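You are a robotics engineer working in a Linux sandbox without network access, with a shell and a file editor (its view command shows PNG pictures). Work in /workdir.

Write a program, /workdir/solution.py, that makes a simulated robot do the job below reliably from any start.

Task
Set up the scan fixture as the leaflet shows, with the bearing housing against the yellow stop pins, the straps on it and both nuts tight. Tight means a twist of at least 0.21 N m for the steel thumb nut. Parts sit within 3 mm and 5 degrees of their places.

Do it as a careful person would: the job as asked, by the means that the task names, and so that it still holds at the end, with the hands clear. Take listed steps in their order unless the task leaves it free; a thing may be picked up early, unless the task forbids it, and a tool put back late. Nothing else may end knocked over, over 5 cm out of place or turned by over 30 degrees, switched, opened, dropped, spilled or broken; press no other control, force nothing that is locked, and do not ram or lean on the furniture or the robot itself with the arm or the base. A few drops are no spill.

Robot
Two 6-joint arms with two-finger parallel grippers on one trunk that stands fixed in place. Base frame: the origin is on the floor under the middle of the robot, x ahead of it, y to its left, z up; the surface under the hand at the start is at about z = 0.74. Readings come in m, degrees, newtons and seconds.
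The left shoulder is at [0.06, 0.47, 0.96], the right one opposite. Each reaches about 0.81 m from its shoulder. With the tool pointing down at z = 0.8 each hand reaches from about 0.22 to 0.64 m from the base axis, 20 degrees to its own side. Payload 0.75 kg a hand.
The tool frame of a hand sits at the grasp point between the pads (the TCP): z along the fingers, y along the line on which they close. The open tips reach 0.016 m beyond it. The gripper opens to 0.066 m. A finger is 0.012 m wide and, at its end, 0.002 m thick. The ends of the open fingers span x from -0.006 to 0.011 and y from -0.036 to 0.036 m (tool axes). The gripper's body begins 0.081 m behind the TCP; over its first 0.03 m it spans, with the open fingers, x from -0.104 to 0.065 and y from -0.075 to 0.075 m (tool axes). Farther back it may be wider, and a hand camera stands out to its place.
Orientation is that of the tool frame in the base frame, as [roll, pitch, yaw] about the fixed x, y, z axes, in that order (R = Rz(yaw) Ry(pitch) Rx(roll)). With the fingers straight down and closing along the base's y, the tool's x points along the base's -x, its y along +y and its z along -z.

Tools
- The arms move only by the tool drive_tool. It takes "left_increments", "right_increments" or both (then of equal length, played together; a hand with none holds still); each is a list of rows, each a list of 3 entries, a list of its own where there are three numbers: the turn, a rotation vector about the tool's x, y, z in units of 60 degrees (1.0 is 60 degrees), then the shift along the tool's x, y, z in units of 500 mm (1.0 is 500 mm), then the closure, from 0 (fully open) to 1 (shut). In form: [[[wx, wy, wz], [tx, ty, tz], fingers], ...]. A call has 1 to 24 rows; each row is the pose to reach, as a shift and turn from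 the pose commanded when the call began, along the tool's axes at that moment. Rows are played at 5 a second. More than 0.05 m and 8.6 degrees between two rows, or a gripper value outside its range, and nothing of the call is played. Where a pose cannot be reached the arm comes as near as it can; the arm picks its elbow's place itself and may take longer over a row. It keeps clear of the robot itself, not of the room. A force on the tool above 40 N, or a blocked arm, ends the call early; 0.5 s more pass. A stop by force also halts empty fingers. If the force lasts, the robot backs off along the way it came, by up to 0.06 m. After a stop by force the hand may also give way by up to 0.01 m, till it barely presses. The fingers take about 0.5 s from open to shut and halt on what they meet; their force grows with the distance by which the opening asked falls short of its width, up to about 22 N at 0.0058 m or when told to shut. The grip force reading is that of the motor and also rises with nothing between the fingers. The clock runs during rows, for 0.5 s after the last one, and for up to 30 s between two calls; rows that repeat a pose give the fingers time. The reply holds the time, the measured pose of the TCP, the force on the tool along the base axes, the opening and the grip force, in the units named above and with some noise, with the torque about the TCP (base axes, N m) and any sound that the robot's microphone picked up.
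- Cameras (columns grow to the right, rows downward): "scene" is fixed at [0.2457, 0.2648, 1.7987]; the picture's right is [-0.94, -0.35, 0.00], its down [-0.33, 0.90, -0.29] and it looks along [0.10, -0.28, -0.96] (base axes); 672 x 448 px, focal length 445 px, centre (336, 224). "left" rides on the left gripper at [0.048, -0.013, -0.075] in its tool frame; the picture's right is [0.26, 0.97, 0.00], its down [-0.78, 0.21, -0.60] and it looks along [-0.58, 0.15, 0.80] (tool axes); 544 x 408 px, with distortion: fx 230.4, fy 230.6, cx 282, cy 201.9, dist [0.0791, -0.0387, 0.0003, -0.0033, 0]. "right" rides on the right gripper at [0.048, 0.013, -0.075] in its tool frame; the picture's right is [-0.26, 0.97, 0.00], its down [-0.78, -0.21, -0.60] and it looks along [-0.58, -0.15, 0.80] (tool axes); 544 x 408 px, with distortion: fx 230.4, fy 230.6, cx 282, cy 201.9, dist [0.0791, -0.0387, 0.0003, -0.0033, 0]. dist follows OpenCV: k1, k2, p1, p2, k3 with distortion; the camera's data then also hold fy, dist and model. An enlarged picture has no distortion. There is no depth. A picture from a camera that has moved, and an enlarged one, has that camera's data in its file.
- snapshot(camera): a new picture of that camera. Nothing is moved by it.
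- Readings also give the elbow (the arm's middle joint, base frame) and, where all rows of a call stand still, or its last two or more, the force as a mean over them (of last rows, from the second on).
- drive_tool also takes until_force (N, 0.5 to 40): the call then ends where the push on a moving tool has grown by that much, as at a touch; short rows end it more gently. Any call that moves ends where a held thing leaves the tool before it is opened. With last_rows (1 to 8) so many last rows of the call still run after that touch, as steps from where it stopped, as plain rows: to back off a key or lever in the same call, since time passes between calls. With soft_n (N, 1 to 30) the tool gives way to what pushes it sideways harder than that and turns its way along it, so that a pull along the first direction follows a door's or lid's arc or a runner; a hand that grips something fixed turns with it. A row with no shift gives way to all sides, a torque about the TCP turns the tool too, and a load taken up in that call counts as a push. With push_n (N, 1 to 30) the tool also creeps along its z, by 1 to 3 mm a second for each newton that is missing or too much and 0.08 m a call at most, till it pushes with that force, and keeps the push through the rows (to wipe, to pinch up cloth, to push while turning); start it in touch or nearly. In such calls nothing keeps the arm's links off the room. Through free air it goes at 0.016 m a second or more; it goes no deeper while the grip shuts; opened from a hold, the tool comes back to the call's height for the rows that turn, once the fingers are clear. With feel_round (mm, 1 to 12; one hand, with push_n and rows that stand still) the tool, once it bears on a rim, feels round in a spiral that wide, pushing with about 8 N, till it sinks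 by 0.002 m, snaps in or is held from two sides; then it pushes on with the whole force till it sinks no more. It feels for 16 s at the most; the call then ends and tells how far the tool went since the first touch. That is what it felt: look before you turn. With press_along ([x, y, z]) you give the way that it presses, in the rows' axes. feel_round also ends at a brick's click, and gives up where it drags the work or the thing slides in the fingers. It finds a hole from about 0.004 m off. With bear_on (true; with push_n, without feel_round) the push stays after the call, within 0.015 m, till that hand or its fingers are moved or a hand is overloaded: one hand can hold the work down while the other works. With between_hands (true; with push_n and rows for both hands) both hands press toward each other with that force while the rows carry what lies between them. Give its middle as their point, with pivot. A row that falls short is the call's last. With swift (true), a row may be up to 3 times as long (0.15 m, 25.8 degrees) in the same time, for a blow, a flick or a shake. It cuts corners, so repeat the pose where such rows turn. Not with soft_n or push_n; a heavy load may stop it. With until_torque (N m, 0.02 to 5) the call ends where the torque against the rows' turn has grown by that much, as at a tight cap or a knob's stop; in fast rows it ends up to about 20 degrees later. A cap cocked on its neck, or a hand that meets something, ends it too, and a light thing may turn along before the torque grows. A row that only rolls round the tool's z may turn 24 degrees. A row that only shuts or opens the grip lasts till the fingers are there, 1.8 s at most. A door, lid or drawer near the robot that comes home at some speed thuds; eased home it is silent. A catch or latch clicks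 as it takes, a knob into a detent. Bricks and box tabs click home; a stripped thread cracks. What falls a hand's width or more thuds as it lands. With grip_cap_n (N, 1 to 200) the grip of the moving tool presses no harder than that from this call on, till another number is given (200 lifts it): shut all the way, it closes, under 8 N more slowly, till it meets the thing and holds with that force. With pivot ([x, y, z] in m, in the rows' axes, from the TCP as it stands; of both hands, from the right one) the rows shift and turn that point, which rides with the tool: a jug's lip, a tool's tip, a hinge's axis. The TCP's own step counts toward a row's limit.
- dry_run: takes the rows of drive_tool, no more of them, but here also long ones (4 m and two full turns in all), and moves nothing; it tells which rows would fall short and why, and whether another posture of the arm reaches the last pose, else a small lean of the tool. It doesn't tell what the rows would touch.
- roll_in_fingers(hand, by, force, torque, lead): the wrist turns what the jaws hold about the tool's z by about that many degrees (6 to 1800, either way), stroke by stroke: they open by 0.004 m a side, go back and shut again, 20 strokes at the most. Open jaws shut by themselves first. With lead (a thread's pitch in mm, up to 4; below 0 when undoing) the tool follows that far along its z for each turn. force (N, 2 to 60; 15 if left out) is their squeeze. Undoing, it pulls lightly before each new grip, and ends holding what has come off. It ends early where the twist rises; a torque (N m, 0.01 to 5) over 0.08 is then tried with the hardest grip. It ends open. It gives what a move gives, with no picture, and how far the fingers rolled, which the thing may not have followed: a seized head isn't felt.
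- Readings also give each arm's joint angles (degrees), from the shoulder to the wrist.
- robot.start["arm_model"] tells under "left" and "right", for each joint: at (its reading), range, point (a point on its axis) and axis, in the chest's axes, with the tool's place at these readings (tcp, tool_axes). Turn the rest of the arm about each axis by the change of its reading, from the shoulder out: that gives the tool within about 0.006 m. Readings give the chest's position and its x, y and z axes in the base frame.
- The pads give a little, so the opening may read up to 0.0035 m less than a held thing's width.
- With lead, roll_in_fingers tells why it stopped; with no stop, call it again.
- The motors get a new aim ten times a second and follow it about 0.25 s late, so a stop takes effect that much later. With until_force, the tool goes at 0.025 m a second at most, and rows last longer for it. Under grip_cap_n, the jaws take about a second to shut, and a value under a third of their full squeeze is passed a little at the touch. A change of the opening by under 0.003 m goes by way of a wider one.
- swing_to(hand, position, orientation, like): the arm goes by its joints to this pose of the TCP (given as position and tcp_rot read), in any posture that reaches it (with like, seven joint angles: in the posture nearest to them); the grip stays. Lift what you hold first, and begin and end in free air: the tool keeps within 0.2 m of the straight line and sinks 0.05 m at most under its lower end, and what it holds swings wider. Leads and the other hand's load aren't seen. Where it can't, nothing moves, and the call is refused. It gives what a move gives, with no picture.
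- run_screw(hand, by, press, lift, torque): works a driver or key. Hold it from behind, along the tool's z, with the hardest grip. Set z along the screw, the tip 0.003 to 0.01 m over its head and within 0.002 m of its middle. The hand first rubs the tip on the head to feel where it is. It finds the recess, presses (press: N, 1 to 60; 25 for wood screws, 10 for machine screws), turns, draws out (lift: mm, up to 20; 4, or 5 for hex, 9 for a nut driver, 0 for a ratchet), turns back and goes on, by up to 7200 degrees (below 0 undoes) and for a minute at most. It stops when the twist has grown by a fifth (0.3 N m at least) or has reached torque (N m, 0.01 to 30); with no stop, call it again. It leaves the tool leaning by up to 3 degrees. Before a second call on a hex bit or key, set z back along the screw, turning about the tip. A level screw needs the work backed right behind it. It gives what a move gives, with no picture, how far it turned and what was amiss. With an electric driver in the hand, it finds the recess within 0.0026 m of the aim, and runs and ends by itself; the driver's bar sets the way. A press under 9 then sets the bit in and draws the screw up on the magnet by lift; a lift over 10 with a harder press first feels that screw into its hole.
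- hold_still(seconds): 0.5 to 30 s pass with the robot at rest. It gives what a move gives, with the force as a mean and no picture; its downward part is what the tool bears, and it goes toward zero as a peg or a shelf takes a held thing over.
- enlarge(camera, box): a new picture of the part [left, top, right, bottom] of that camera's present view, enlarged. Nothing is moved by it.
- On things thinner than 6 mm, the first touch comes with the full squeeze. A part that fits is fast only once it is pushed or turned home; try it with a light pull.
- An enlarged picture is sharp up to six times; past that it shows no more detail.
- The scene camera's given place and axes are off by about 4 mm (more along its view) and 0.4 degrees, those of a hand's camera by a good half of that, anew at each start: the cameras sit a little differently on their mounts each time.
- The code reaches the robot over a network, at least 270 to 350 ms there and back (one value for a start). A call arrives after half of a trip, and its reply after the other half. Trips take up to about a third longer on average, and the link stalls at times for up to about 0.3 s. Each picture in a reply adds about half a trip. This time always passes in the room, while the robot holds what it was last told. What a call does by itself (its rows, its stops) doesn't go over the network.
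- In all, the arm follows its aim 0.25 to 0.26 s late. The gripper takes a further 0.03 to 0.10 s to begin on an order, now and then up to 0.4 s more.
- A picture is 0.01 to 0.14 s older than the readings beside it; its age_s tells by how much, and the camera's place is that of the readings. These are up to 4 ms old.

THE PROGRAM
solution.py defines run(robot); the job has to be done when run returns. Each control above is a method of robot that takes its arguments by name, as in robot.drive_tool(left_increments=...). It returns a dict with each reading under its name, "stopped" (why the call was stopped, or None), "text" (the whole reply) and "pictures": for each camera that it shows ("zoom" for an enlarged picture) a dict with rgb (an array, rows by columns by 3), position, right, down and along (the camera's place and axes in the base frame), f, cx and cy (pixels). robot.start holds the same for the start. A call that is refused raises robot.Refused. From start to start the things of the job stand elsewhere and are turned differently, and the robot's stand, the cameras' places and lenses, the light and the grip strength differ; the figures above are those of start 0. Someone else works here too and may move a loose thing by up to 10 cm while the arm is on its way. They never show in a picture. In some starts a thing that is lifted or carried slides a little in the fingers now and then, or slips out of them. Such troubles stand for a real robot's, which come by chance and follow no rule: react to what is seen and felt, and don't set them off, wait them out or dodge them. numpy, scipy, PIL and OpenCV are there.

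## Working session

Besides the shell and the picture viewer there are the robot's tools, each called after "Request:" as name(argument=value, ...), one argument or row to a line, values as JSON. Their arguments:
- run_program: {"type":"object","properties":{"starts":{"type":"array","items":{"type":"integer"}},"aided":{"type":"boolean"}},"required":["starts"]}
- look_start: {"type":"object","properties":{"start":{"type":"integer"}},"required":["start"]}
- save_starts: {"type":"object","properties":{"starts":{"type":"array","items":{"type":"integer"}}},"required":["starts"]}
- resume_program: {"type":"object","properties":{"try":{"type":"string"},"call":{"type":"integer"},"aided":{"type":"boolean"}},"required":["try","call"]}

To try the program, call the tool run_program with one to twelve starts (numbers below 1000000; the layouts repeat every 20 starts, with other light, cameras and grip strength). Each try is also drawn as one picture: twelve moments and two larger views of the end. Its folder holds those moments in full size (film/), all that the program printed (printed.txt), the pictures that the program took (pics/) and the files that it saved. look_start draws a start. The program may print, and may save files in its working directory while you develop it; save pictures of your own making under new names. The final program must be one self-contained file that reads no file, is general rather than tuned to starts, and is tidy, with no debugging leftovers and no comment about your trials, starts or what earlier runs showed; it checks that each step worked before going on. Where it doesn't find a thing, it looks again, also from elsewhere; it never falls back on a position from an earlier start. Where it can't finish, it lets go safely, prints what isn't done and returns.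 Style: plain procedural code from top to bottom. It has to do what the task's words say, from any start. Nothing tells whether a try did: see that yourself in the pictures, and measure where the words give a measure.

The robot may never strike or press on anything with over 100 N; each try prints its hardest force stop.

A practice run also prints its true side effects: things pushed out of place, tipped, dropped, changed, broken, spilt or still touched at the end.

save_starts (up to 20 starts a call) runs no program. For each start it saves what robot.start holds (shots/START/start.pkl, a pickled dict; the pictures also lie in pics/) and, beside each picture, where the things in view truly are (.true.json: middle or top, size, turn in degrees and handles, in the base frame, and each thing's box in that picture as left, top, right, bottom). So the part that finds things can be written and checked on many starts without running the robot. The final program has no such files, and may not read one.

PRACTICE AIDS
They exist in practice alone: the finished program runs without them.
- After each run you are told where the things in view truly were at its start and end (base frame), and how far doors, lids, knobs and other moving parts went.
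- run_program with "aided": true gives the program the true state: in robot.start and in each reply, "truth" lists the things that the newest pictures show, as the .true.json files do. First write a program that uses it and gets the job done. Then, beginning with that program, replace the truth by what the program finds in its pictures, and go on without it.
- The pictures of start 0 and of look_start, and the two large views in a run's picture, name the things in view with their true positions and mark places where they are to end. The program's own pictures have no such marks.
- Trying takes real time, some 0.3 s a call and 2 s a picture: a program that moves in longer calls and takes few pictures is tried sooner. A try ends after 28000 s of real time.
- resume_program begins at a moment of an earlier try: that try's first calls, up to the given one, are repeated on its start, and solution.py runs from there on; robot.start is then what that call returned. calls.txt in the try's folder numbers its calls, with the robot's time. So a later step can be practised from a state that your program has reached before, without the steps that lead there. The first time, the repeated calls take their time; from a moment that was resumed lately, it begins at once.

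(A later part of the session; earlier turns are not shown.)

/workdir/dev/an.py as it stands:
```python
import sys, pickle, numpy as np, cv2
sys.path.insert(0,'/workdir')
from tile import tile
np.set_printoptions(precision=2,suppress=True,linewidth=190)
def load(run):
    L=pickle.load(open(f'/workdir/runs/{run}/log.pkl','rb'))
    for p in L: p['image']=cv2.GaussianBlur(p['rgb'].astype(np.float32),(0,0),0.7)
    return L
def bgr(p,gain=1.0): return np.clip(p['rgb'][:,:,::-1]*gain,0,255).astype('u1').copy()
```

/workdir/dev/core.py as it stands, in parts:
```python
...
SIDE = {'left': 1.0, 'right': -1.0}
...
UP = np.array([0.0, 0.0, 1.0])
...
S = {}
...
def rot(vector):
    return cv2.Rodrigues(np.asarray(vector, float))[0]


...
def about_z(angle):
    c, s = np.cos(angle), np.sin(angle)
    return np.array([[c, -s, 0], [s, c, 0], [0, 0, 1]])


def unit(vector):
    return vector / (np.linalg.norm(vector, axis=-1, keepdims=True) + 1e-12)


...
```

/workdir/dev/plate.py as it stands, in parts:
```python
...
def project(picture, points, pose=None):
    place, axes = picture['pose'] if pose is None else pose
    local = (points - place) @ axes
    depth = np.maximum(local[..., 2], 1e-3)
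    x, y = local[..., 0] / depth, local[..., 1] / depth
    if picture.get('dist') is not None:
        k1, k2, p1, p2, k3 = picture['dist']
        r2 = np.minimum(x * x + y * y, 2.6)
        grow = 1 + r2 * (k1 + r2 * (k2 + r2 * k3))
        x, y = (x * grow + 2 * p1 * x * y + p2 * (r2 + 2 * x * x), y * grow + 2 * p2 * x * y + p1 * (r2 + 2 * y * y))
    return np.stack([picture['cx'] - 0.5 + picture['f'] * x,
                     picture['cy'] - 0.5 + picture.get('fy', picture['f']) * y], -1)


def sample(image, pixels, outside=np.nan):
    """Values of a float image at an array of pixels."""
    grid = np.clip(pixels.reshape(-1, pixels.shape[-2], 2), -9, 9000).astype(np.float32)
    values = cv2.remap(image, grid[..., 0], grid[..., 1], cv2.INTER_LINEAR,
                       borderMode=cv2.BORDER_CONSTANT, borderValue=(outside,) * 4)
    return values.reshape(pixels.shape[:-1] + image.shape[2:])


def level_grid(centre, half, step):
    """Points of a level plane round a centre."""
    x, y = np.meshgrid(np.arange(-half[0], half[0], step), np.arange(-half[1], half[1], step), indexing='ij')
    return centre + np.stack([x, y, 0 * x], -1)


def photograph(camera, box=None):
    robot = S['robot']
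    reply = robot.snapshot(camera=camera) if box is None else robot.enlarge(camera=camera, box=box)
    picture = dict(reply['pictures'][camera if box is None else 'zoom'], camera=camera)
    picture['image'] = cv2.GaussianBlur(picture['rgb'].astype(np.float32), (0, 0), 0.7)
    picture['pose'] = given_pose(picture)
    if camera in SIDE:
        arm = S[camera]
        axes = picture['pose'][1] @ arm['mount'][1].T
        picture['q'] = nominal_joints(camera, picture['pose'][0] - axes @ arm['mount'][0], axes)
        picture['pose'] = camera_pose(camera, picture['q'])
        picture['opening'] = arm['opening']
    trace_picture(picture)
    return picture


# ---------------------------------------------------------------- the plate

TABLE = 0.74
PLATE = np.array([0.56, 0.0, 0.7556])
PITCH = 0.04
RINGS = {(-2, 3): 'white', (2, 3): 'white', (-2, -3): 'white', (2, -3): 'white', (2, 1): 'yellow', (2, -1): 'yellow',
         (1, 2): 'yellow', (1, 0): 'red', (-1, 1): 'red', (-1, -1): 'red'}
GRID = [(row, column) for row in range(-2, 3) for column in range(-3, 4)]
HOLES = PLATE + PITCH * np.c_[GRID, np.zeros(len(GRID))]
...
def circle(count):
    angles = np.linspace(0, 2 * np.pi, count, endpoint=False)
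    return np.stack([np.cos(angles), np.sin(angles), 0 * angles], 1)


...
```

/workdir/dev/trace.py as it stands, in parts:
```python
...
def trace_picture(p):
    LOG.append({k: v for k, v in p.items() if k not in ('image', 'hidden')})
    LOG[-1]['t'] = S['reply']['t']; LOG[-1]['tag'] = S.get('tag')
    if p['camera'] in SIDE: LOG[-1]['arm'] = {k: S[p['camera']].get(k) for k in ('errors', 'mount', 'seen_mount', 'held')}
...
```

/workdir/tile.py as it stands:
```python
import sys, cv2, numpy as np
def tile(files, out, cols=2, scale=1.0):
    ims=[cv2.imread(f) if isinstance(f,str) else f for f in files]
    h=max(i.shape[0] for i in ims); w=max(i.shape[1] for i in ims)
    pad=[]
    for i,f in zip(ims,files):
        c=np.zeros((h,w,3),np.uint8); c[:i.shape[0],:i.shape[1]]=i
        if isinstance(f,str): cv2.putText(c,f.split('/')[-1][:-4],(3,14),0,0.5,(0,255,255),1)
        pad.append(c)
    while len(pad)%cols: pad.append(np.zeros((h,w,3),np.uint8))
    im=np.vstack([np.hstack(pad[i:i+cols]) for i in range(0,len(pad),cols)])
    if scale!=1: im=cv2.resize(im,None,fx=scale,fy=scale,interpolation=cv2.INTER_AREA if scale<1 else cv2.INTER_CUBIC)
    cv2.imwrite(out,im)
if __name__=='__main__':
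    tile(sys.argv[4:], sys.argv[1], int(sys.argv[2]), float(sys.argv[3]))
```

Request:
run_program(
  starts=[0,1,2,3,5,8,9,12,15,18],
)

```text
start 0: the program ran to its end; ended at 77 s after 55 calls; force stops 0; side effects: none; picture: runs/009_start0/film.png
truly, at the start (base frame, m): red standoff middle [0.439, 0.291, 0.769], turned -114.0 degrees; rest button middle [0.393, 0.311, 0.762], turned -114.0 degrees; yellow stop pin middle [0.441, -0.216, 0.781], turned -106.0 degrees; red standoff middle [0.42, 0.247, 0.769], turned -114.0 degrees; rest button middle [0.374, 0.267, 0.762], turned -114.0 degrees; yellow stop pin middle [0.427, -0.262, 0.781], turned -106.0 degrees; red standoff middle [0.401, 0.203, 0.769], turned -114.0 degrees; rest button middle [0.355, 0.223, 0.762], turned -114.0 degrees; yellow stop pin middle [0.414, -0.308, 0.781], turned -106.0 degrees; white target post middle [0.393, -0.202, 0.774], turned -106.0 degrees; white target post middle [0.379, -0.248, 0.774], turned -106.0 degrees; white target post middle [0.366, -0.294, 0.774], turned -106.0 degrees; white target post middle [0.352, -0.341, 0.774], turned -106.0 degrees; bearing housing middle [0.596, 0.294, 0.76], turned -69.0 degrees; clamp sleeve middle [0.542, -0.215, 0.762], turned -106.0 degrees; green clamp strap middle [0.617, -0.207, 0.745], turned -98.0 degrees
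truly, at the end (base frame, m): red standoff middle [0.439, 0.291, 0.769], turned -114.0 degrees; rest button middle [0.393, 0.311, 0.762], turned -114.0 degrees; yellow stop pin middle [0.441, -0.216, 0.781], turned -106.0 degrees; red standoff middle [0.42, 0.247, 0.769], turned -114.0 degrees; rest button middle [0.374, 0.267, 0.762], turned -114.0 degrees; yellow stop pin middle [0.427, -0.262, 0.781], turned -106.0 degrees; red standoff middle [0.401, 0.203, 0.769], turned -114.0 degrees; rest button middle [0.355, 0.223, 0.762], turned -114.0 degrees; yellow stop pin middle [0.414, -0.308, 0.781], turned -106.0 degrees; white target post middle [0.393, -0.202, 0.774], turned -106.0 degrees; white target post middle [0.379, -0.248, 0.774], turned -106.0 degrees; white target post middle [0.366, -0.294, 0.774], turned -106.0 degrees; white target post middle [0.352, -0.341, 0.774], turned -106.0 degrees; bearing housing middle [0.596, 0.294, 0.76], turned -69.0 degrees; clamp sleeve middle [0.542, -0.215, 0.762], turned -106.0 degrees; green clamp strap middle [0.617, -0.207, 0.745], turned -98.0 degrees

start 1: the program ran to its end; ended at 77 s after 55 calls; force stops 0; side effects: none; picture: runs/009_start1/film.png
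truly, at the start (base frame, m): red standoff middle [0.495, 0.336, 0.769], turned -107.0 degrees; rest button middle [0.447, 0.351, 0.762], turned -107.0 degrees; yellow stop pin middle [0.531, -0.216, 0.781], turned -104.0 degrees; red standoff middle [0.48, 0.29, 0.769], turned -107.0 degrees; rest button middle [0.433, 0.305, 0.762], turned -107.0 degrees; yellow stop pin middle [0.52, -0.263, 0.781], turned -104.0 degrees; red standoff middle [0.466, 0.244, 0.769], turned -107.0 degrees; rest button middle [0.418, 0.259, 0.762], turned -107.0 degrees; yellow stop pin middle [0.508, -0.309, 0.781], turned -104.0 degrees; white target post middle [0.483, -0.204, 0.774], turned -104.0 degrees; white target post middle [0.471, -0.25, 0.774], turned -104.0 degrees; white target post middle [0.459, -0.297, 0.774], turned -104.0 degrees; white target post middle [0.448, -0.343, 0.774], turned -104.0 degrees; bearing housing middle [0.643, 0.29, 0.76], turned -82.0 degrees; clamp sleeve middle [0.588, -0.215, 0.762], turned -93.0 degrees; green clamp strap middle [0.652, -0.234, 0.745], turned -105.0 degrees
truly, at the end (base frame, m): red standoff middle [0.495, 0.336, 0.769], turned -107.0 degrees; rest button middle [0.447, 0.351, 0.762], turned -107.0 degrees; yellow stop pin middle [0.531, -0.216, 0.781], turned -104.0 degrees; red standoff middle [0.48, 0.29, 0.769], turned -107.0 degrees; rest button middle [0.433, 0.305, 0.762], turned -107.0 degrees; yellow stop pin middle [0.52, -0.263, 0.781], turned -104.0 degrees; red standoff middle [0.466, 0.244, 0.769], turned -107.0 degrees; rest button middle [0.418, 0.259, 0.762], turned -107.0 degrees; yellow stop pin middle [0.508, -0.309, 0.781], turned -104.0 degrees; white target post middle [0.483, -0.204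, 0.774], turned -104.0 degrees; white target post middle [0.471, -0.25, 0.774], turned -104.0 degrees; white target post middle [0.459, -0.297, 0.774], turned -104.0 degrees; white target post middle [0.448, -0.343, 0.774], turned -104.0 degrees; bearing housing middle [0.643, 0.29, 0.76], turned -82.0 degrees; clamp sleeve middle [0.588, -0.215, 0.762], turned -93.0 degrees; green clamp strap middle [0.652, -0.234, 0.745], turned -105.0 degrees

start 2: the program ran to its end; ended at 76 s after 55 calls; force stops 0; side effects: none; picture: runs/009_start2/film.png
truly, at the start (base frame, m): red standoff middle [0.408, 0.238, 0.769], turned -105.0 degrees; rest button middle [0.36, 0.251, 0.762], turned -105.0 degrees; yellow stop pin middle [0.395, -0.198, 0.781], turned -72.0 degrees; red standoff middle [0.396, 0.192, 0.769], turned -105.0 degrees; rest button middle [0.348, 0.205, 0.762], turned -105.0 degrees; yellow stop pin middle [0.41, -0.244, 0.781], turned -72.0 degrees; red standoff middle [0.384, 0.146, 0.769], turned -105.0 degrees; rest button middle [0.335, 0.158, 0.762], turned -105.0 degrees; yellow stop pin middle [0.426, -0.289, 0.781], turned -72.0 degrees; white target post middle [0.348, -0.214, 0.774], turned -72.0 degrees; white target post middle [0.363, -0.26, 0.774], turned -72.0 degrees; white target post middle [0.378, -0.305, 0.774], turned -72.0 degrees; white target post middle [0.393, -0.351, 0.774], turned -72.0 degrees; bearing housing middle [0.628, 0.325, 0.76], turned -101.0 degrees; clamp sleeve middle [0.615, -0.2, 0.762], turned -89.0 degrees; green clamp strap middle [0.545, -0.215, 0.745], turned -122.0 degrees
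truly, at the end (base frame, m): red standoff middle [0.408, 0.238, 0.769], turned -105.0 degrees; rest button middle [0.36, 0.251, 0.762], turned -105.0 degrees; yellow stop pin middle [0.395, -0.198, 0.781], turned -72.0 degrees; red standoff middle [0.396, 0.192, 0.769], turned -105.0 degrees; rest button middle [0.348, 0.205, 0.762], turned -105.0 degrees; yellow stop pin middle [0.41, -0.244, 0.781], turned -72.0 degrees; red standoff middle [0.384, 0.146, 0.769], turned -105.0 degrees; rest button middle [0.335, 0.158, 0.762], turned -105.0 degrees; yellow stop pin middle [0.426, -0.289, 0.781], turned -72.0 degrees; white target post middle [0.348, -0.214, 0.774], turned -72.0 degrees; white target post middle [0.363, -0.26, 0.774], turned -72.0 degrees; white target post middle [0.378, -0.305, 0.774], turned -72.0 degrees; white target post middle [0.393, -0.351, 0.774], turned -72.0 degrees; bearing housing middle [0.628, 0.325, 0.76], turned -101.0 degrees; clamp sleeve middle [0.615, -0.2, 0.762], turned -89.0 degrees; green clamp strap middle [0.545, -0.215, 0.745], turned -122.0 degrees

start 3: the program ran to its end; ended at 74 s after 55 calls; force stops 0; side effects: none; picture: runs/009_start3/film.png
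truly, at the start (base frame, m): red standoff middle [0.426, 0.177, 0.769], turned -103.0 degrees; rest button middle [0.377, 0.188, 0.762], turned -103.0 degrees; yellow stop pin middle [0.509, -0.244, 0.781], turned -92.0 degrees; red standoff middle [0.415, 0.13, 0.769], turned -103.0 degrees; rest button middle [0.366, 0.141, 0.762], turned -103.0 degrees; yellow stop pin middle [0.507, -0.292, 0.781], turned -92.0 degrees; red standoff middle [0.404, 0.083, 0.769], turned -103.0 degrees; rest button middle [0.355, 0.095, 0.762], turned -103.0 degrees; yellow stop pin middle [0.505, -0.34, 0.781], turned -92.0 degrees; white target post middle [0.459, -0.242, 0.774], turned -92.0 degrees; white target post middle [0.457, -0.29, 0.774], turned -92.0 degrees; white target post middle [0.455, -0.338, 0.774], turned -92.0 degrees; white target post middle [0.453, -0.386, 0.774], turned -92.0 degrees; bearing housing middle [0.602, 0.286, 0.76], turned -77.0 degrees; clamp sleeve middle [0.697, -0.141, 0.762], turned -127.0 degrees; green clamp strap middle [0.705, -0.22, 0.745], turned -106.0 degrees
truly, at the end (base frame, m): red standoff middle [0.426, 0.177, 0.769], turned -103.0 degrees; rest button middle [0.377, 0.188, 0.762], turned -103.0 degrees; yellow stop pin middle [0.509, -0.244, 0.781], turned -92.0 degrees; red standoff middle [0.415, 0.13, 0.769], turned -103.0 degrees; rest button middle [0.366, 0.141, 0.762], turned -103.0 degrees; yellow stop pin middle [0.507, -0.292, 0.781], turned -92.0 degrees; red standoff middle [0.404, 0.083, 0.769], turned -103.0 degrees; rest button middle [0.355, 0.095, 0.762], turned -103.0 degrees; yellow stop pin middle [0.505, -0.34, 0.781], turned -92.0 degrees; white target post middle [0.459, -0.242, 0.774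], turned -92.0 degrees; white target post middle [0.457, -0.29, 0.774], turned -92.0 degrees; white target post middle [0.455, -0.338, 0.774], turned -92.0 degrees; white target post middle [0.453, -0.386, 0.774], turned -92.0 degrees; bearing housing middle [0.602, 0.286, 0.76], turned -77.0 degrees; clamp sleeve middle [0.697, -0.141, 0.762], turned -127.0 degrees; green clamp strap middle [0.705, -0.22, 0.745], turned -106.0 degrees

start 5: the program ran to its end; ended at 75 s after 55 calls; force stops 0; side effects: none; picture: runs/009_start5/film.png
truly, at the start (base frame, m): red standoff middle [0.426, 0.194, 0.769], turned -103.0 degrees; rest button middle [0.377, 0.205, 0.762], turned -103.0 degrees; yellow stop pin middle [0.444, -0.238, 0.781], turned -76.0 degrees; red standoff middle [0.415, 0.147, 0.769], turned -103.0 degrees; rest button middle [0.367, 0.158, 0.762], turned -103.0 degrees; yellow stop pin middle [0.455, -0.285, 0.781], turned -76.0 degrees; red standoff middle [0.405, 0.1, 0.769], turned -103.0 degrees; rest button middle [0.356, 0.111, 0.762], turned -103.0 degrees; yellow stop pin middle [0.467, -0.331, 0.781], turned -76.0 degrees; white target post middle [0.396, -0.25, 0.774], turned -76.0 degrees; white target post middle [0.407, -0.296, 0.774], turned -76.0 degrees; white target post middle [0.418, -0.343, 0.774], turned -76.0 degrees; white target post middle [0.429, -0.39, 0.774], turned -76.0 degrees; bearing housing middle [0.624, 0.307, 0.76], turned -58.0 degrees; clamp sleeve middle [0.549, -0.184, 0.762], turned -75.0 degrees; green clamp strap middle [0.671, -0.197, 0.745], turned -125.0 degrees
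truly, at the end (base frame, m): yellow stop pin middle [0.444, -0.238, 0.781], turned -76.0 degrees; red standoff middle [0.415, 0.147, 0.769], turned -103.0 degrees; rest button middle [0.367, 0.158, 0.762], turned -103.0 degrees; yellow stop pin middle [0.455, -0.285, 0.781], turned -76.0 degrees; red standoff middle [0.405, 0.1, 0.769], turned -103.0 degrees; rest button middle [0.356, 0.111, 0.762], turned -103.0 degrees; yellow stop pin middle [0.467, -0.331, 0.781], turned -76.0 degrees; white target post middle [0.396, -0.25, 0.774], turned -76.0 degrees; white target post middle [0.407, -0.296, 0.774], turned -76.0 degrees; white target post middle [0.418, -0.343, 0.774], turned -76.0 degrees; white target post middle [0.429, -0.39, 0.774], turned -76.0 degrees; bearing housing middle [0.624, 0.307, 0.76], turned -58.0 degrees; clamp sleeve middle [0.549, -0.184, 0.762], turned -75.0 degrees; green clamp strap middle [0.671, -0.197, 0.745], turned -125.0 degrees; clamp sleeve middle [0.598, -0.217, 0.762], turned -62.0 degrees; green clamp strap middle [0.543, -0.288, 0.745], turned -90.0 degrees

start 8: the program ran to its end; ended at 76 s after 55 calls; force stops 0; side effects: none; picture: runs/009_start8/film.png
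truly, at the start (base frame, m): red standoff middle [0.527, 0.332, 0.769], turned -95.0 degrees; rest button middle [0.477, 0.336, 0.762], turned -95.0 degrees; yellow stop pin middle [0.428, -0.198, 0.781], turned -86.0 degrees; red standoff middle [0.523, 0.284, 0.769], turned -95.0 degrees; rest button middle [0.473, 0.288, 0.762], turned -95.0 degrees; yellow stop pin middle [0.431, -0.246, 0.781], turned -86.0 degrees; red standoff middle [0.519, 0.236, 0.769], turned -95.0 degrees; rest button middle [0.469, 0.241, 0.762], turned -95.0 degrees; yellow stop pin middle [0.435, -0.294, 0.781], turned -86.0 degrees; white target post middle [0.378, -0.201, 0.774], turned -86.0 degrees; white target post middle [0.381, -0.249, 0.774], turned -86.0 degrees; white target post middle [0.385, -0.297, 0.774], turned -86.0 degrees; white target post middle [0.388, -0.345, 0.774], turned -86.0 degrees; bearing housing middle [0.653, 0.247, 0.76], turned -90.0 degrees; clamp sleeve middle [0.579, -0.186, 0.762], turned -62.0 degrees; green clamp strap middle [0.584, -0.273, 0.745], turned -84.0 degrees
truly, at the end (base frame, m): red standoff middle [0.527, 0.332, 0.769], turned -95.0 degrees; rest button middle [0.477, 0.336, 0.762], turned -95.0 degrees; yellow stop pin middle [0.428, -0.198, 0.781], turned -86.0 degrees; red standoff middle [0.523, 0.284, 0.769], turned -95.0 degrees; rest button middle [0.473, 0.288, 0.762], turned -95.0 degrees; yellow stop pin middle [0.431, -0.246, 0.781], turned -86.0 degrees; red standoff middle [0.519, 0.236, 0.769], turned -95.0 degrees; rest button middle [0.469, 0.241, 0.762], turned -95.0 degrees; yellow stop pin middle [0.435, -0.294, 0.781], turned -86.0 degrees; white target post middle [0.378, -0.201, 0.774], turned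 -86.0 degrees; white target post middle [0.381, -0.249, 0.774], turned -86.0 degrees; white target post middle [0.385, -0.297, 0.774], turned -86.0 degrees; white target post middle [0.388, -0.345, 0.774], turned -86.0 degrees; bearing housing middle [0.653, 0.247, 0.76], turned -90.0 degrees; clamp sleeve middle [0.579, -0.186, 0.762], turned -62.0 degrees; green clamp strap middle [0.584, -0.273, 0.745], turned -84.0 degrees

start 9: the program ran to its end; ended at 79 s after 55 calls; force stops 0; side effects: none; picture: runs/009_start9/film.png
truly, at the start (base frame, m): red standoff middle [0.482, 0.305, 0.769], turned -89.0 degrees; rest button middle [0.432, 0.304, 0.762], turned -89.0 degrees; yellow stop pin middle [0.407, -0.173, 0.781], turned -77.0 degrees; red standoff middle [0.484, 0.257, 0.769], turned -89.0 degrees; rest button middle [0.434, 0.256, 0.762], turned -89.0 degrees; yellow stop pin middle [0.418, -0.22, 0.781], turned -77.0 degrees; red standoff middle [0.485, 0.209, 0.769], turned -89.0 degrees; rest button middle [0.435, 0.208, 0.762], turned -89.0 degrees; yellow stop pin middle [0.429, -0.267, 0.781], turned -77.0 degrees; white target post middle [0.358, -0.184, 0.774], turned -77.0 degrees; white target post middle [0.369, -0.231, 0.774], turned -77.0 degrees; white target post middle [0.38, -0.278, 0.774], turned -77.0 degrees; white target post middle [0.391, -0.325, 0.774], turned -77.0 degrees; bearing housing middle [0.64, 0.31, 0.76], turned -97.0 degrees; clamp sleeve middle [0.495, -0.218, 0.762], turned -75.0 degrees; green clamp strap middle [0.626, -0.207, 0.745], turned -71.0 degrees
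truly, at the end (base frame, m): red standoff middle [0.482, 0.305, 0.769], turned -89.0 degrees; rest button middle [0.432, 0.304, 0.762], turned -89.0 degrees; yellow stop pin middle [0.407, -0.173, 0.781], turned -77.0 degrees; red standoff middle [0.484, 0.257, 0.769], turned -89.0 degrees; rest button middle [0.434, 0.256, 0.762], turned -89.0 degrees; yellow stop pin middle [0.418, -0.22, 0.781], turned -77.0 degrees; red standoff middle [0.485, 0.209, 0.769], turned -89.0 degrees; rest button middle [0.435, 0.208, 0.762], turned -89.0 degrees; yellow stop pin middle [0.429, -0.267, 0.781], turned -77.0 degrees; white target post middle [0.358, -0.184, 0.774], turned -77.0 degrees; white target post middle [0.369, -0.231, 0.774], turned -77.0 degrees; white target post middle [0.38, -0.278, 0.774], turned -77.0 degrees; white target post middle [0.391, -0.325, 0.774], turned -77.0 degrees; bearing housing middle [0.64, 0.31, 0.76], turned -97.0 degrees; clamp sleeve middle [0.495, -0.218, 0.762], turned -75.0 degrees; green clamp strap middle [0.626, -0.207, 0.745], turned -71.0 degrees

start 12: the program ran to its end; ended at 75 s after 55 calls; force stops 0; side effects: none; picture: runs/009_start12/film.png
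truly, at the start (base frame, m): red standoff middle [0.493, 0.305, 0.769], turned -69.0 degrees; rest button middle [0.446, 0.287, 0.762], turned -69.0 degrees; yellow stop pin middle [0.421, -0.215, 0.781], turned -120.0 degrees; red standoff middle [0.51, 0.26, 0.769], turned -69.0 degrees; rest button middle [0.463, 0.242, 0.762], turned -69.0 degrees; yellow stop pin middle [0.397, -0.257, 0.781], turned -120.0 degrees; red standoff middle [0.527, 0.215, 0.769], turned -69.0 degrees; rest button middle [0.48, 0.197, 0.762], turned -69.0 degrees; yellow stop pin middle [0.373, -0.299, 0.781], turned -120.0 degrees; white target post middle [0.378, -0.19, 0.774], turned -120.0 degrees; white target post middle [0.354, -0.232, 0.774], turned -120.0 degrees; white target post middle [0.33, -0.274, 0.774], turned -120.0 degrees; white target post middle [0.306, -0.315, 0.774], turned -120.0 degrees; bearing housing middle [0.656, 0.268, 0.76], turned -90.0 degrees; clamp sleeve middle [0.576, -0.207, 0.762], turned -73.0 degrees; green clamp strap middle [0.649, -0.211, 0.745], turned -77.0 degrees
truly, at the end (base frame, m): red standoff middle [0.493, 0.305, 0.769], turned -69.0 degrees; rest button middle [0.446, 0.287, 0.762], turned -69.0 degrees; yellow stop pin middle [0.421, -0.215, 0.781], turned -120.0 degrees; red standoff middle [0.51, 0.26, 0.769], turned -69.0 degrees; rest button middle [0.463, 0.242, 0.762], turned -69.0 degrees; yellow stop pin middle [0.397, -0.257, 0.781], turned -120.0 degrees; red standoff middle [0.527, 0.215, 0.769], turned -69.0 degrees; rest button middle [0.48, 0.197, 0.762], turned -69.0 degrees; yellow stop pin middle [0.373, -0.299, 0.781], turned -120.0 degrees; white target post middle [0.378, -0.19, 0.774], turned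 -120.0 degrees; white target post middle [0.354, -0.232, 0.774], turned -120.0 degrees; white target post middle [0.33, -0.274, 0.774], turned -120.0 degrees; white target post middle [0.306, -0.315, 0.774], turned -120.0 degrees; bearing housing middle [0.656, 0.268, 0.76], turned -90.0 degrees; clamp sleeve middle [0.576, -0.207, 0.762], turned -73.0 degrees; green clamp strap middle [0.649, -0.211, 0.745], turned -77.0 degrees

start 15: the program ran to its end; ended at 76 s after 55 calls; force stops 0; side effects: none; picture: runs/009_start15/film.png
truly, at the start (base frame, m): rest button middle [0.455, 0.309, 0.762], turned -87.0 degrees; yellow stop pin middle [0.49, -0.22, 0.781], turned -90.0 degrees; red standoff middle [0.508, 0.264, 0.769], turned -87.0 degrees; rest button middle [0.458, 0.261, 0.762], turned -87.0 degrees; yellow stop pin middle [0.491, -0.268, 0.781], turned -90.0 degrees; red standoff middle [0.51, 0.216, 0.769], turned -87.0 degrees; rest button middle [0.46, 0.213, 0.762], turned -87.0 degrees; yellow stop pin middle [0.491, -0.316, 0.781], turned -90.0 degrees; white target post middle [0.44, -0.22, 0.774], turned -90.0 degrees; white target post middle [0.441, -0.268, 0.774], turned -90.0 degrees; white target post middle [0.441, -0.316, 0.774], turned -90.0 degrees; white target post middle [0.441, -0.364, 0.774], turned -90.0 degrees; bearing housing middle [0.646, 0.315, 0.76], turned -90.0 degrees; clamp sleeve middle [0.574, -0.193, 0.762], turned -103.0 degrees; green clamp strap middle [0.677, -0.214, 0.745], turned -103.0 degrees; clamp sleeve middle [0.607, -0.243, 0.762], turned -72.0 degrees
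truly, at the end (base frame, m): red standoff middle [0.505, 0.312, 0.769], turned -87.0 degrees; rest button middle [0.455, 0.309, 0.762], turned -87.0 degrees; yellow stop pin middle [0.49, -0.22, 0.781], turned -90.0 degrees; red standoff middle [0.508, 0.264, 0.769], turned -87.0 degrees; rest button middle [0.458, 0.261, 0.762], turned -87.0 degrees; yellow stop pin middle [0.491, -0.268, 0.781], turned -90.0 degrees; red standoff middle [0.51, 0.216, 0.769], turned -87.0 degrees; rest button middle [0.46, 0.213, 0.762], turned -87.0 degrees; yellow stop pin middle [0.491, -0.316, 0.781], turned -90.0 degrees; white target post middle [0.44, -0.22, 0.774], turned -90.0 degrees; white target post middle [0.441, -0.268, 0.774], turned -90.0 degrees; white target post middle [0.441, -0.316, 0.774], turned -90.0 degrees; white target post middle [0.441, -0.364, 0.774], turned -90.0 degrees; bearing housing middle [0.646, 0.315, 0.76], turned -90.0 degrees; clamp sleeve middle [0.574, -0.193, 0.762], turned -103.0 degrees; green clamp strap middle [0.677, -0.214, 0.745], turned -103.0 degrees

start 18: the program ran to its end; ended at 80 s after 55 calls; force stops 0; side effects: none; picture: runs/009_start18/film.png
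truly, at the start (base frame, m): red standoff middle [0.531, 0.31, 0.769], turned -96.0 degrees; yellow stop pin middle [0.428, -0.208, 0.781], turned -61.0 degrees; red standoff middle [0.525, 0.263, 0.769], turned -96.0 degrees; rest button middle [0.476, 0.268, 0.762], turned -96.0 degrees; yellow stop pin middle [0.452, -0.249, 0.781], turned -61.0 degrees; red standoff middle [0.52, 0.215, 0.769], turned -96.0 degrees; rest button middle [0.471, 0.221, 0.762], turned -96.0 degrees; yellow stop pin middle [0.475, -0.291, 0.781], turned -61.0 degrees; white target post middle [0.385, -0.232, 0.774], turned -61.0 degrees; white target post middle [0.408, -0.274, 0.774], turned -61.0 degrees; white target post middle [0.432, -0.316, 0.774], turned -61.0 degrees; white target post middle [0.455, -0.358, 0.774], turned -61.0 degrees; bearing housing middle [0.65, 0.256, 0.76], turned -90.0 degrees; clamp sleeve middle [0.707, -0.202, 0.762], turned -109.0 degrees; green clamp strap middle [0.579, -0.209, 0.745], turned -65.0 degrees; clamp sleeve middle [0.605, -0.286, 0.762], turned -54.0 degrees
truly, at the end (base frame, m): red standoff middle [0.531, 0.31, 0.769], turned -96.0 degrees; rest button middle [0.481, 0.316, 0.762], turned -96.0 degrees; yellow stop pin middle [0.428, -0.208, 0.781], turned -61.0 degrees; red standoff middle [0.525, 0.263, 0.769], turned -96.0 degrees; rest button middle [0.476, 0.268, 0.762], turned -96.0 degrees; yellow stop pin middle [0.452, -0.249, 0.781], turned -61.0 degrees; red standoff middle [0.52, 0.215, 0.769], turned -96.0 degrees; rest button middle [0.471, 0.221, 0.762], turned -96.0 degrees; yellow stop pin middle [0.475, -0.291, 0.781], turned -61.0 degrees; white target post middle [0.385, -0.232, 0.774], turned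 -61.0 degrees; white target post middle [0.408, -0.274, 0.774], turned -61.0 degrees; white target post middle [0.432, -0.316, 0.774], turned -61.0 degrees; white target post middle [0.455, -0.358, 0.774], turned -61.0 degrees; bearing housing middle [0.65, 0.256, 0.76], turned -90.0 degrees; clamp sleeve middle [0.707, -0.202, 0.762], turned -109.0 degrees; green clamp strap middle [0.579, -0.209, 0.745], turned -65.0 degrees
```

```bash
cd /workdir && cat > dev/shapes.py <<'E'


# ---------------------------------------------------------------- the shapes of the parts

def shape(outer, bore=(), marks=(), box=None):
    """A turned body from (radius, height) pairs in mm, over the face on which it sits, with a block (two corners)."""
    outer, bore, marks = (np.reshape(pairs, (-1, 2)) / 1000 for pairs in (outer, bore, marks))
    return dict(outer=outer, bore=bore, marks=marks, box=None if box is None else np.array(box) / 1000,
                radius=outer[:, 0].max(), foot=outer[0, 1], top=outer[-1, 1])


SHAPES = {
    'post': shape([(3, -11), (4, -10), (4, 0), (8, 0), (8, 22.7), (12, 22.7), (12, 36.8), (11, 37.9)],
                  marks=[(4, 37.9), (9, 37.9)]),
    'pin': shape([(3, -11), (4, -10), (4, 0), (7.6, 0), (7.6, 49.7), (5.7, 51.7)]),
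    'standoff': shape([(3, -11), (4, -10), (4, 0), (8.95, 0), (8.95, 25.7)], [(4.25, 14), (4.25, 24.8), (5.3, 25.7)]),
    'sleeve': shape([(10.95, 0), (10.95, 43.8)], [(4.5, 0), (4.5, 43), (5.6, 43.8)]),
    'strap': shape([(12, 0), (12, 9.5)], [(4.55, 0), (4.55, 8.7), (5.6, 9.5)], box=[(8, -8.8, 0), (49.7, 8.8, 8.5)]),
    'housing': shape([(21.5, 5.3), (21.5, 41)], [(16, 0), (16, 41)], box=[(-72, -72, 0), (72, 72, 5.3)]),
    'nut': shape([(8, 0), (8, 6.5), (13.4, 6.5), (13.4, 17.2)], [(4.7, 0), (4.7, 17.2)]),
    'button': shape([(3, -9), (4, -8), (4, 0), (8, 0), (8, 8.7), (5, 11.8)]),
    'stud': shape([(4, 0), (4, 68), (3, 69)]),
}

# A finger in mm, as (x from, x to, thickness, z) in the tool frame, and the blocks of the gripper's body.
FINGER = np.array([(-1.5, 8.5, 2.5, 16), (-6.5, 21, 13, -25), (-11, 31, 26, -52), (-8, 28, 40, -62), (-8, 28, 42, -81)])
BODY = np.array([[(-30, -75, -111), (35, 75, -81)], [(35, -28, -111), (65, 28, -78)], [(-104, -30, -160), (-30, 30, -90)]])


def block(low, high, step):
    """Points that fill a block."""
    spans = [np.linspace(a, b, int(np.ceil(abs(b - a) / step)) + 1) for a, b in zip(low, high)]
    return np.stack(np.meshgrid(*spans), -1).reshape(-1, 3)


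def finger_points(opening, margin=0.0):
    """Points of the finger on the tool's +y side, slice by slice from its tip."""
    slices = []
    for z in np.r_[16:-25:-4, -25:-82:-7]:
        low, high, thick = (np.interp(-z, -FINGER[:, 3], FINGER[:, k]) for k in range(3))
        slices.append(block((low - margin, -margin, z + margin), (high + margin, thick + margin, z + margin), 6 - z / 10))
    return [points / 1000 + [0, opening / 2, 0] for points in slices]


def inside(form, points, skin=0.0002):
    """Which points, given in the shape's own frame, lie within it."""
    radius, height = np.hypot(points[..., 0], points[..., 1]), points[..., 2]
    within = radius < np.interp(height, *form['outer'].T[::-1], left=0, right=0) - skin
    if form['box'] is not None:
        within |= ((points > form['box'][0] + skin) & (points < form['box'][1] - skin)).all(-1)
    if len(form['bore']):
        within &= radius > np.interp(height, *form['bore'].T[::-1], left=0) + skin
    return within


def outline(form, eye):
    """Points on the edges and contours of a shape for an eye in its own frame, and the edges' directions there."""
    points, ways = [], []

    def stroke(start, end):
        count = int(np.clip(np.linalg.norm(end - start) / 0.0015, 1, 30))
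        points.append(start + (end - start) * ((np.arange(count) + 0.5) / count)[:, None])
        ways.append(np.tile(unit(end - start), (count, 1)))

    for radius, height in np.vstack([form['outer'], form['bore'][1:], form['marks']]):
        around = circle(int(np.clip(radius * 4000, 12, 60)))
        points.append(around * radius + UP * height)
        ways.append(np.cross(UP, around))
    for (low_radius, low), (high_radius, high) in zip(form['outer'], form['outer'][1:]):
        reach = low_radius + (high_radius - low_radius) * (eye[2] - low) / max(high - low, 1e-6)
        if high - low > 0.002 and abs(reach) < np.hypot(*eye[:2]):
            for sign in (-1, 1):
                out = about_z(np.arctan2(eye[1], eye[0]) + sign * np.arccos(reach / np.hypot(*eye[:2])))[:, 0]
                stroke(out * low_radius + UP * low, out * high_radius + UP * high)
    if form['box'] is not None:
        for corner in np.ndindex(2, 2, 2):
            for step in np.eye(3, dtype=int)[np.array(corner) == 0]:
                stroke(form['box'][corner, range(3)], form['box'][corner + step, range(3)])
    return np.vstack(points), np.vstack(ways)


def blocked(points, eye, things):
    """Which points are hidden from the eye by these things."""
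    rays = points[:, None] + unit(eye - points)[:, None] * np.r_[0.0006, 0.001:0.09:0.0012][:, None]
    hidden = np.zeros(len(points), bool)
    for thing in things:
        form, (place, axes) = SHAPES[thing['kind']], thing['pose']
        size = form['top'] + (form['radius'] if form['box'] is None else 0.1)
        near = np.linalg.norm(np.cross(place - points, unit(eye - points)), axis=1) < size
        hidden[near] |= inside(form, (rays[near] - place) @ axes).any(1)
    return hidden


def mask_fingers(picture):
    mask = np.zeros(picture['rgb'].shape[:2], np.uint8)
    slices = finger_points(picture['opening'], 1.2)
    for side in (-1, 1):
        for pair in zip(slices, slices[1:]):
            pixels = project(picture, np.vstack(pair) * [1, side, 1], S[picture['camera']]['mount'])
            cv2.fillConvexPoly(mask, cv2.convexHull(np.clip(pixels, -9000, 9000).astype(np.int32)), 1)
    return mask > 0
E
cat > dev/find.py <<'E'


# ---------------------------------------------------------------- finding parts

def seen_edges(picture, part, floor, others):
    """The part's edge points that the picture can show, in the world, and their normals in the picture."""
    place, axes = part['pose']
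    eye = picture['pose'][0]
    points, ways = outline(SHAPES[part['kind']], (eye - place) @ axes)
    points, ways = place + points @ axes.T, ways @ axes.T
    keep = (points[:, 2] > floor - 0.0003) & ~blocked(points, eye, [part] + others)
    pixels = project(picture, points[keep])
    return points[keep], unit(project(picture, points[keep] + ways[keep] * 1e-4) - pixels)[:, ::-1] * [1, -1]


def edge_steps(picture, pixels, normals, width):
    """How much the colour changes across each of these places."""
    change = sample(picture['edges'], pixels + normals * width) - sample(picture['edges'], pixels - normals * width)
    return np.linalg.norm(change, axis=-1)


def nearest_edges(picture, pixels, normals, reach):
    """How far along its normal each place is from an edge of the picture, whether it has one and whether it is seen."""
    steps = np.linspace(-reach, reach, 17)
    slope = edge_steps(picture, pixels[:, None] + normals[:, None] * steps[:, None], normals[:, None], 1.0)
    seen, slope = np.isfinite(slope).all(1), np.nan_to_num(slope)
    peaks = (slope[:, 1:-1] >= np.maximum(slope[:, :-2], slope[:, 2:])) * slope[:, 1:-1]
    best = (peaks * np.exp(-(steps[1:-1] / reach) ** 2)).argmax(1)
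    before, at, after = (slope[np.arange(len(best)), best + k] for k in range(3))
    offset = steps[best + 1] + reach / 8 * np.clip(0.5 * (before - after) / (before - 2 * at + after - 1e-9), -1, 1)
    return offset, seen & (peaks.max(1) > EDGE_CONTRAST), seen


EDGE_CONTRAST = 0.35


def locate(picture, part, spread, floor, frame=np.eye(3), pivot=None):
    """Fits the part to the picture, within a spread of shifts and turns along the frame's axes.

    Returns the part with its new pose, the share of its edges that were found ('match') and their number."""
    spread, (place, axes) = np.array(spread, float), part['pose']
    pivot = place if pivot is None else pivot
    others = [thing for thing in S['things'] if thing is not part]
    scale = picture['f'] / np.linalg.norm(place - picture['pose'][0])
    draws = np.random.default_rng(0)

    def moved(changes, points):
        turns = Rotation.from_rotvec(changes[:, 3:] @ frame.T).as_matrix()
        return pivot + (changes[:, :3] @ frame.T)[:, None] + (points - pivot) @ turns.transpose(0, 2, 1)

    def edges_at(change):
        turn = rot(frame @ change[3:])
        found = dict(part, pose=(moved(change[None], place[None])[0, 0], turn @ axes))
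        points, normals = seen_edges(picture, found, floor, others)
        return found, place + (points - found['pose'][0]) @ turn, normals

    change = np.zeros(6)
    for share, width in ((1, 0.0013), (0.35, 0.0008), (0.12, 0.0005)):
        found, points, normals = edges_at(change)
        if len(points) < 20:
            return dict(part, match=0.0, count=0)
        changes = change + draws.uniform(-1, 1, (800, 6)) * spread * share
        steps = edge_steps(picture, project(picture, moved(changes, points)), normals, max(width * scale, 1.0))
        merit = np.nan_to_num(steps / (steps + 1.5), nan=0.2).mean(1) - 0.01 * ((changes / spread) ** 2).sum(1)
        change = changes[merit.argmax()]
    for reach in (0.001, 0.0007, 0.0005, 0.0005):
        found, points, normals = edges_at(change)
        if len(points) < 20:
            return dict(part, match=0.0, count=0)
        pixels = project(picture, moved(np.vstack([change, change + np.diag(spread) * 1e-3]), points))
        offset, good, seen = nearest_edges(picture, pixels[0], normals, max(reach * scale, 2.0))
        slopes = ((pixels[1:] - pixels[0]) * normals).sum(2).T * 1e3
        noise, step = max(0.0002 * scale, 0.5), np.zeros(6)
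        for _ in range(4):
            weight = good / (1 + ((offset - slopes @ step) / noise) ** 2) / (3 * noise) ** 2
            step = np.linalg.solve(slopes.T @ (slopes * weight[:, None]) + 4 * np.eye(6),
                                   slopes.T @ (offset * weight) - 4 * change / spread)
        change = change + step * spread
    hits = good & (np.abs(offset - slopes @ step) < 1.5 * noise)
    return dict(edges_at(change)[0], match=hits.sum() / max(seen.sum(), 0.5 * len(seen)), count=hits.sum())


def colours(picture, part, inner, outer):
    """The colours of a ring on the part's top face."""
    place, axes = part['pose']
    ring = circle(16) * np.linspace(inner, outer, 3)[:, None, None] + UP * SHAPES[part['kind']]['top']
    values = sample(picture['image'], project(picture, place + ring.reshape(-1, 3) @ axes.T))
    return np.median(np.nan_to_num(values), 0) + 3


def looks_right(picture, part):
    kind = part['kind']
    inner, outer = {'post': (0.0052, 0.008), 'pin': (0, 0.006), 'button': (0, 0.004), 'standoff': (0.006, 0.008),
                    'housing': (0.018, 0.02)}.get(kind, (0.0065, 0.01))
    red, green, blue = face = colours(picture, part, inner, outer)
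    middle = colours(picture, part, 0, 0.0025)
    if kind == 'standoff':
        return red > 1.4 * green and middle.max() < 0.8 * red
    if kind == 'pin':
        return blue < 0.6 * green and green > 0.65 * red
    if kind == 'strap':
        return green > 1.2 * red
    grey = face.min() > 0.65 * face.max()
    if kind == 'post':
        return middle.mean() > 1.3 * face.mean()
    if kind == 'sleeve':
        return grey and face.mean() < 0.55 * picture['bright'] and middle.mean() < face.mean()
    return grey and face.mean() > 0.3 * picture['bright']


def round_tops(picture, kind, floor, middle):
    """Places near the middle where the picture shows circles like those on top of such a part."""
    form = SHAPES[kind]
    radii = [form['radius'], *form['marks'][:, 0], *form['bore'][:1, 0]] + [0.005] * (kind == 'button')
    step = 0.0008
    grid = level_grid(np.r_[middle[:2], floor + form['top']], (0.22, 0.22), step)
    top = sample(picture['edges'], project(picture, grid))
    along, across = (np.nan_to_num(cv2.Sobel(top, -1, dx, 1 - dx, scale=0.25)) for dx in (0, 1))
    power = (along ** 2 + across ** 2).sum(2)
    twice = ((along ** 2 - across ** 2).sum(2) / (power + 0.7), (2 * along * across).sum(2) / (power + 0.7))
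    half = int(form['radius'] / step) + 3
    x, y = np.mgrid[-half:half + 1, -half:half + 1]
    band = sum(np.exp(-(np.hypot(x, y) - radius / step) ** 2) / radius for radius in radii)
    score = sum(cv2.filter2D(field, -1, band / band.sum() * wave(2 * np.arctan2(y, x)))
                for field, wave in zip(twice, (np.cos, np.sin)))
    peaks = np.argwhere((score > 0.22) & (score >= cv2.dilate(score, np.ones((13, 13)))))
    return [np.r_[grid[i, j, :2], floor] for i, j in sorted(peaks, key=lambda p: -score[tuple(p)])[:25]]


def standing(picture, kind, place, yaw=None, reach=0.003):
    """A part of this kind that stands near the place, if the picture shows one."""
    part = dict(kind=kind, pose=(place, np.eye(3)))
    turn = 1e-6
    if SHAPES[kind]['box'] is not None:
        def merit(angle):
            points, normals = seen_edges(picture, dict(part, pose=(place, about_z(angle))), place[2], [])
            steps = edge_steps(picture, project(picture, points), normals, 2.5)
            return np.nan_to_num(steps / (steps + 1.5), nan=0.2).mean()

        turns = np.radians(np.arange(0, 90, 2) if kind == 'housing' else np.arange(0, 360, 5))
        part['pose'], turn = (place, about_z(max(turns, key=merit) if yaw is None else yaw)), 0.12
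    part = locate(picture, part, [reach, reach, 0.0004, 1e-6, 1e-6, turn], place[2])
    return part if part['match'] > 0.45 and looks_right(picture, part) else None
E
python - <<'E'
import re
s=open('/workdir/dev/plate.py').read()
s=s.replace("""    picture['image'] = cv2.GaussianBlur(picture['rgb'].astype(np.float32), (0, 0), 0.7)
    picture['pose']""","""    picture['pose']""")
s=s.replace("""        picture['opening'] = arm['opening']
    trace_picture(picture)
    return picture
""","""        picture['opening'] = arm['opening']
    trace_picture(picture)
    return prepared(picture)


def prepared(picture):
    picture['image'] = cv2.GaussianBlur(picture['rgb'].astype(np.float32), (0, 0), 0.7)
    picture['bright'] = np.percentile(picture['image'].mean(2), 90)
    picture['edges'] = np.sqrt(picture['image'] + 4)
    if picture['camera'] in SIDE:
        picture['edges'][mask_fingers(picture)] = np.nan
    return picture
""")
open('/workdir/dev/plate.py','w').write(s)
E
cat > dev/off.py <<'E'
import sys, time, json, glob; sys.path.insert(0,'/workdir/dev')
from an import *
for f in ('core','plate','shapes','find'): exec(open(f'/workdir/dev/{f}.py').read())
def trace(*a): print(*a)
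def use(p):
    if p['camera'] in SIDE: S[p['camera']]=dict(p['arm'])
    S.setdefault('things',[])
    return prepared(p)
def overlay(p,parts,im=None,col=(255,0,255)):
    im=bgr(p,1.1) if im is None else im
    for t in parts:
        pts,n=seen_edges(p,t,t.get('floor',0),[])
        for u in project(p,pts): cv2.circle(im,tuple(int(np.clip(x,-999,9999)*16) for x in u),8,col,-1,cv2.LINE_AA,4)
    return im
def flip(im): return im[::-1,::-1].copy()
E
cat > /tmp/a.py <<'E'
exec(open('/workdir/dev/off.py').read())
ims=[]
for s in (0,3,9):
    L=load(f'009_start{s}')
    for i in (21,24,27):
        p=use(L[i]); im=bgr(p); m=np.isnan(p['edges'][...,0]); im[m&~(cv2.erode(m.astype('u1'),np.ones((3,3)))>0)]=(0,0,255); ims.append(flip(im))
tile(ims,'/tmp/t.png',3,0.9)
E
python /tmp/a.py
```

```text
(no output)
```

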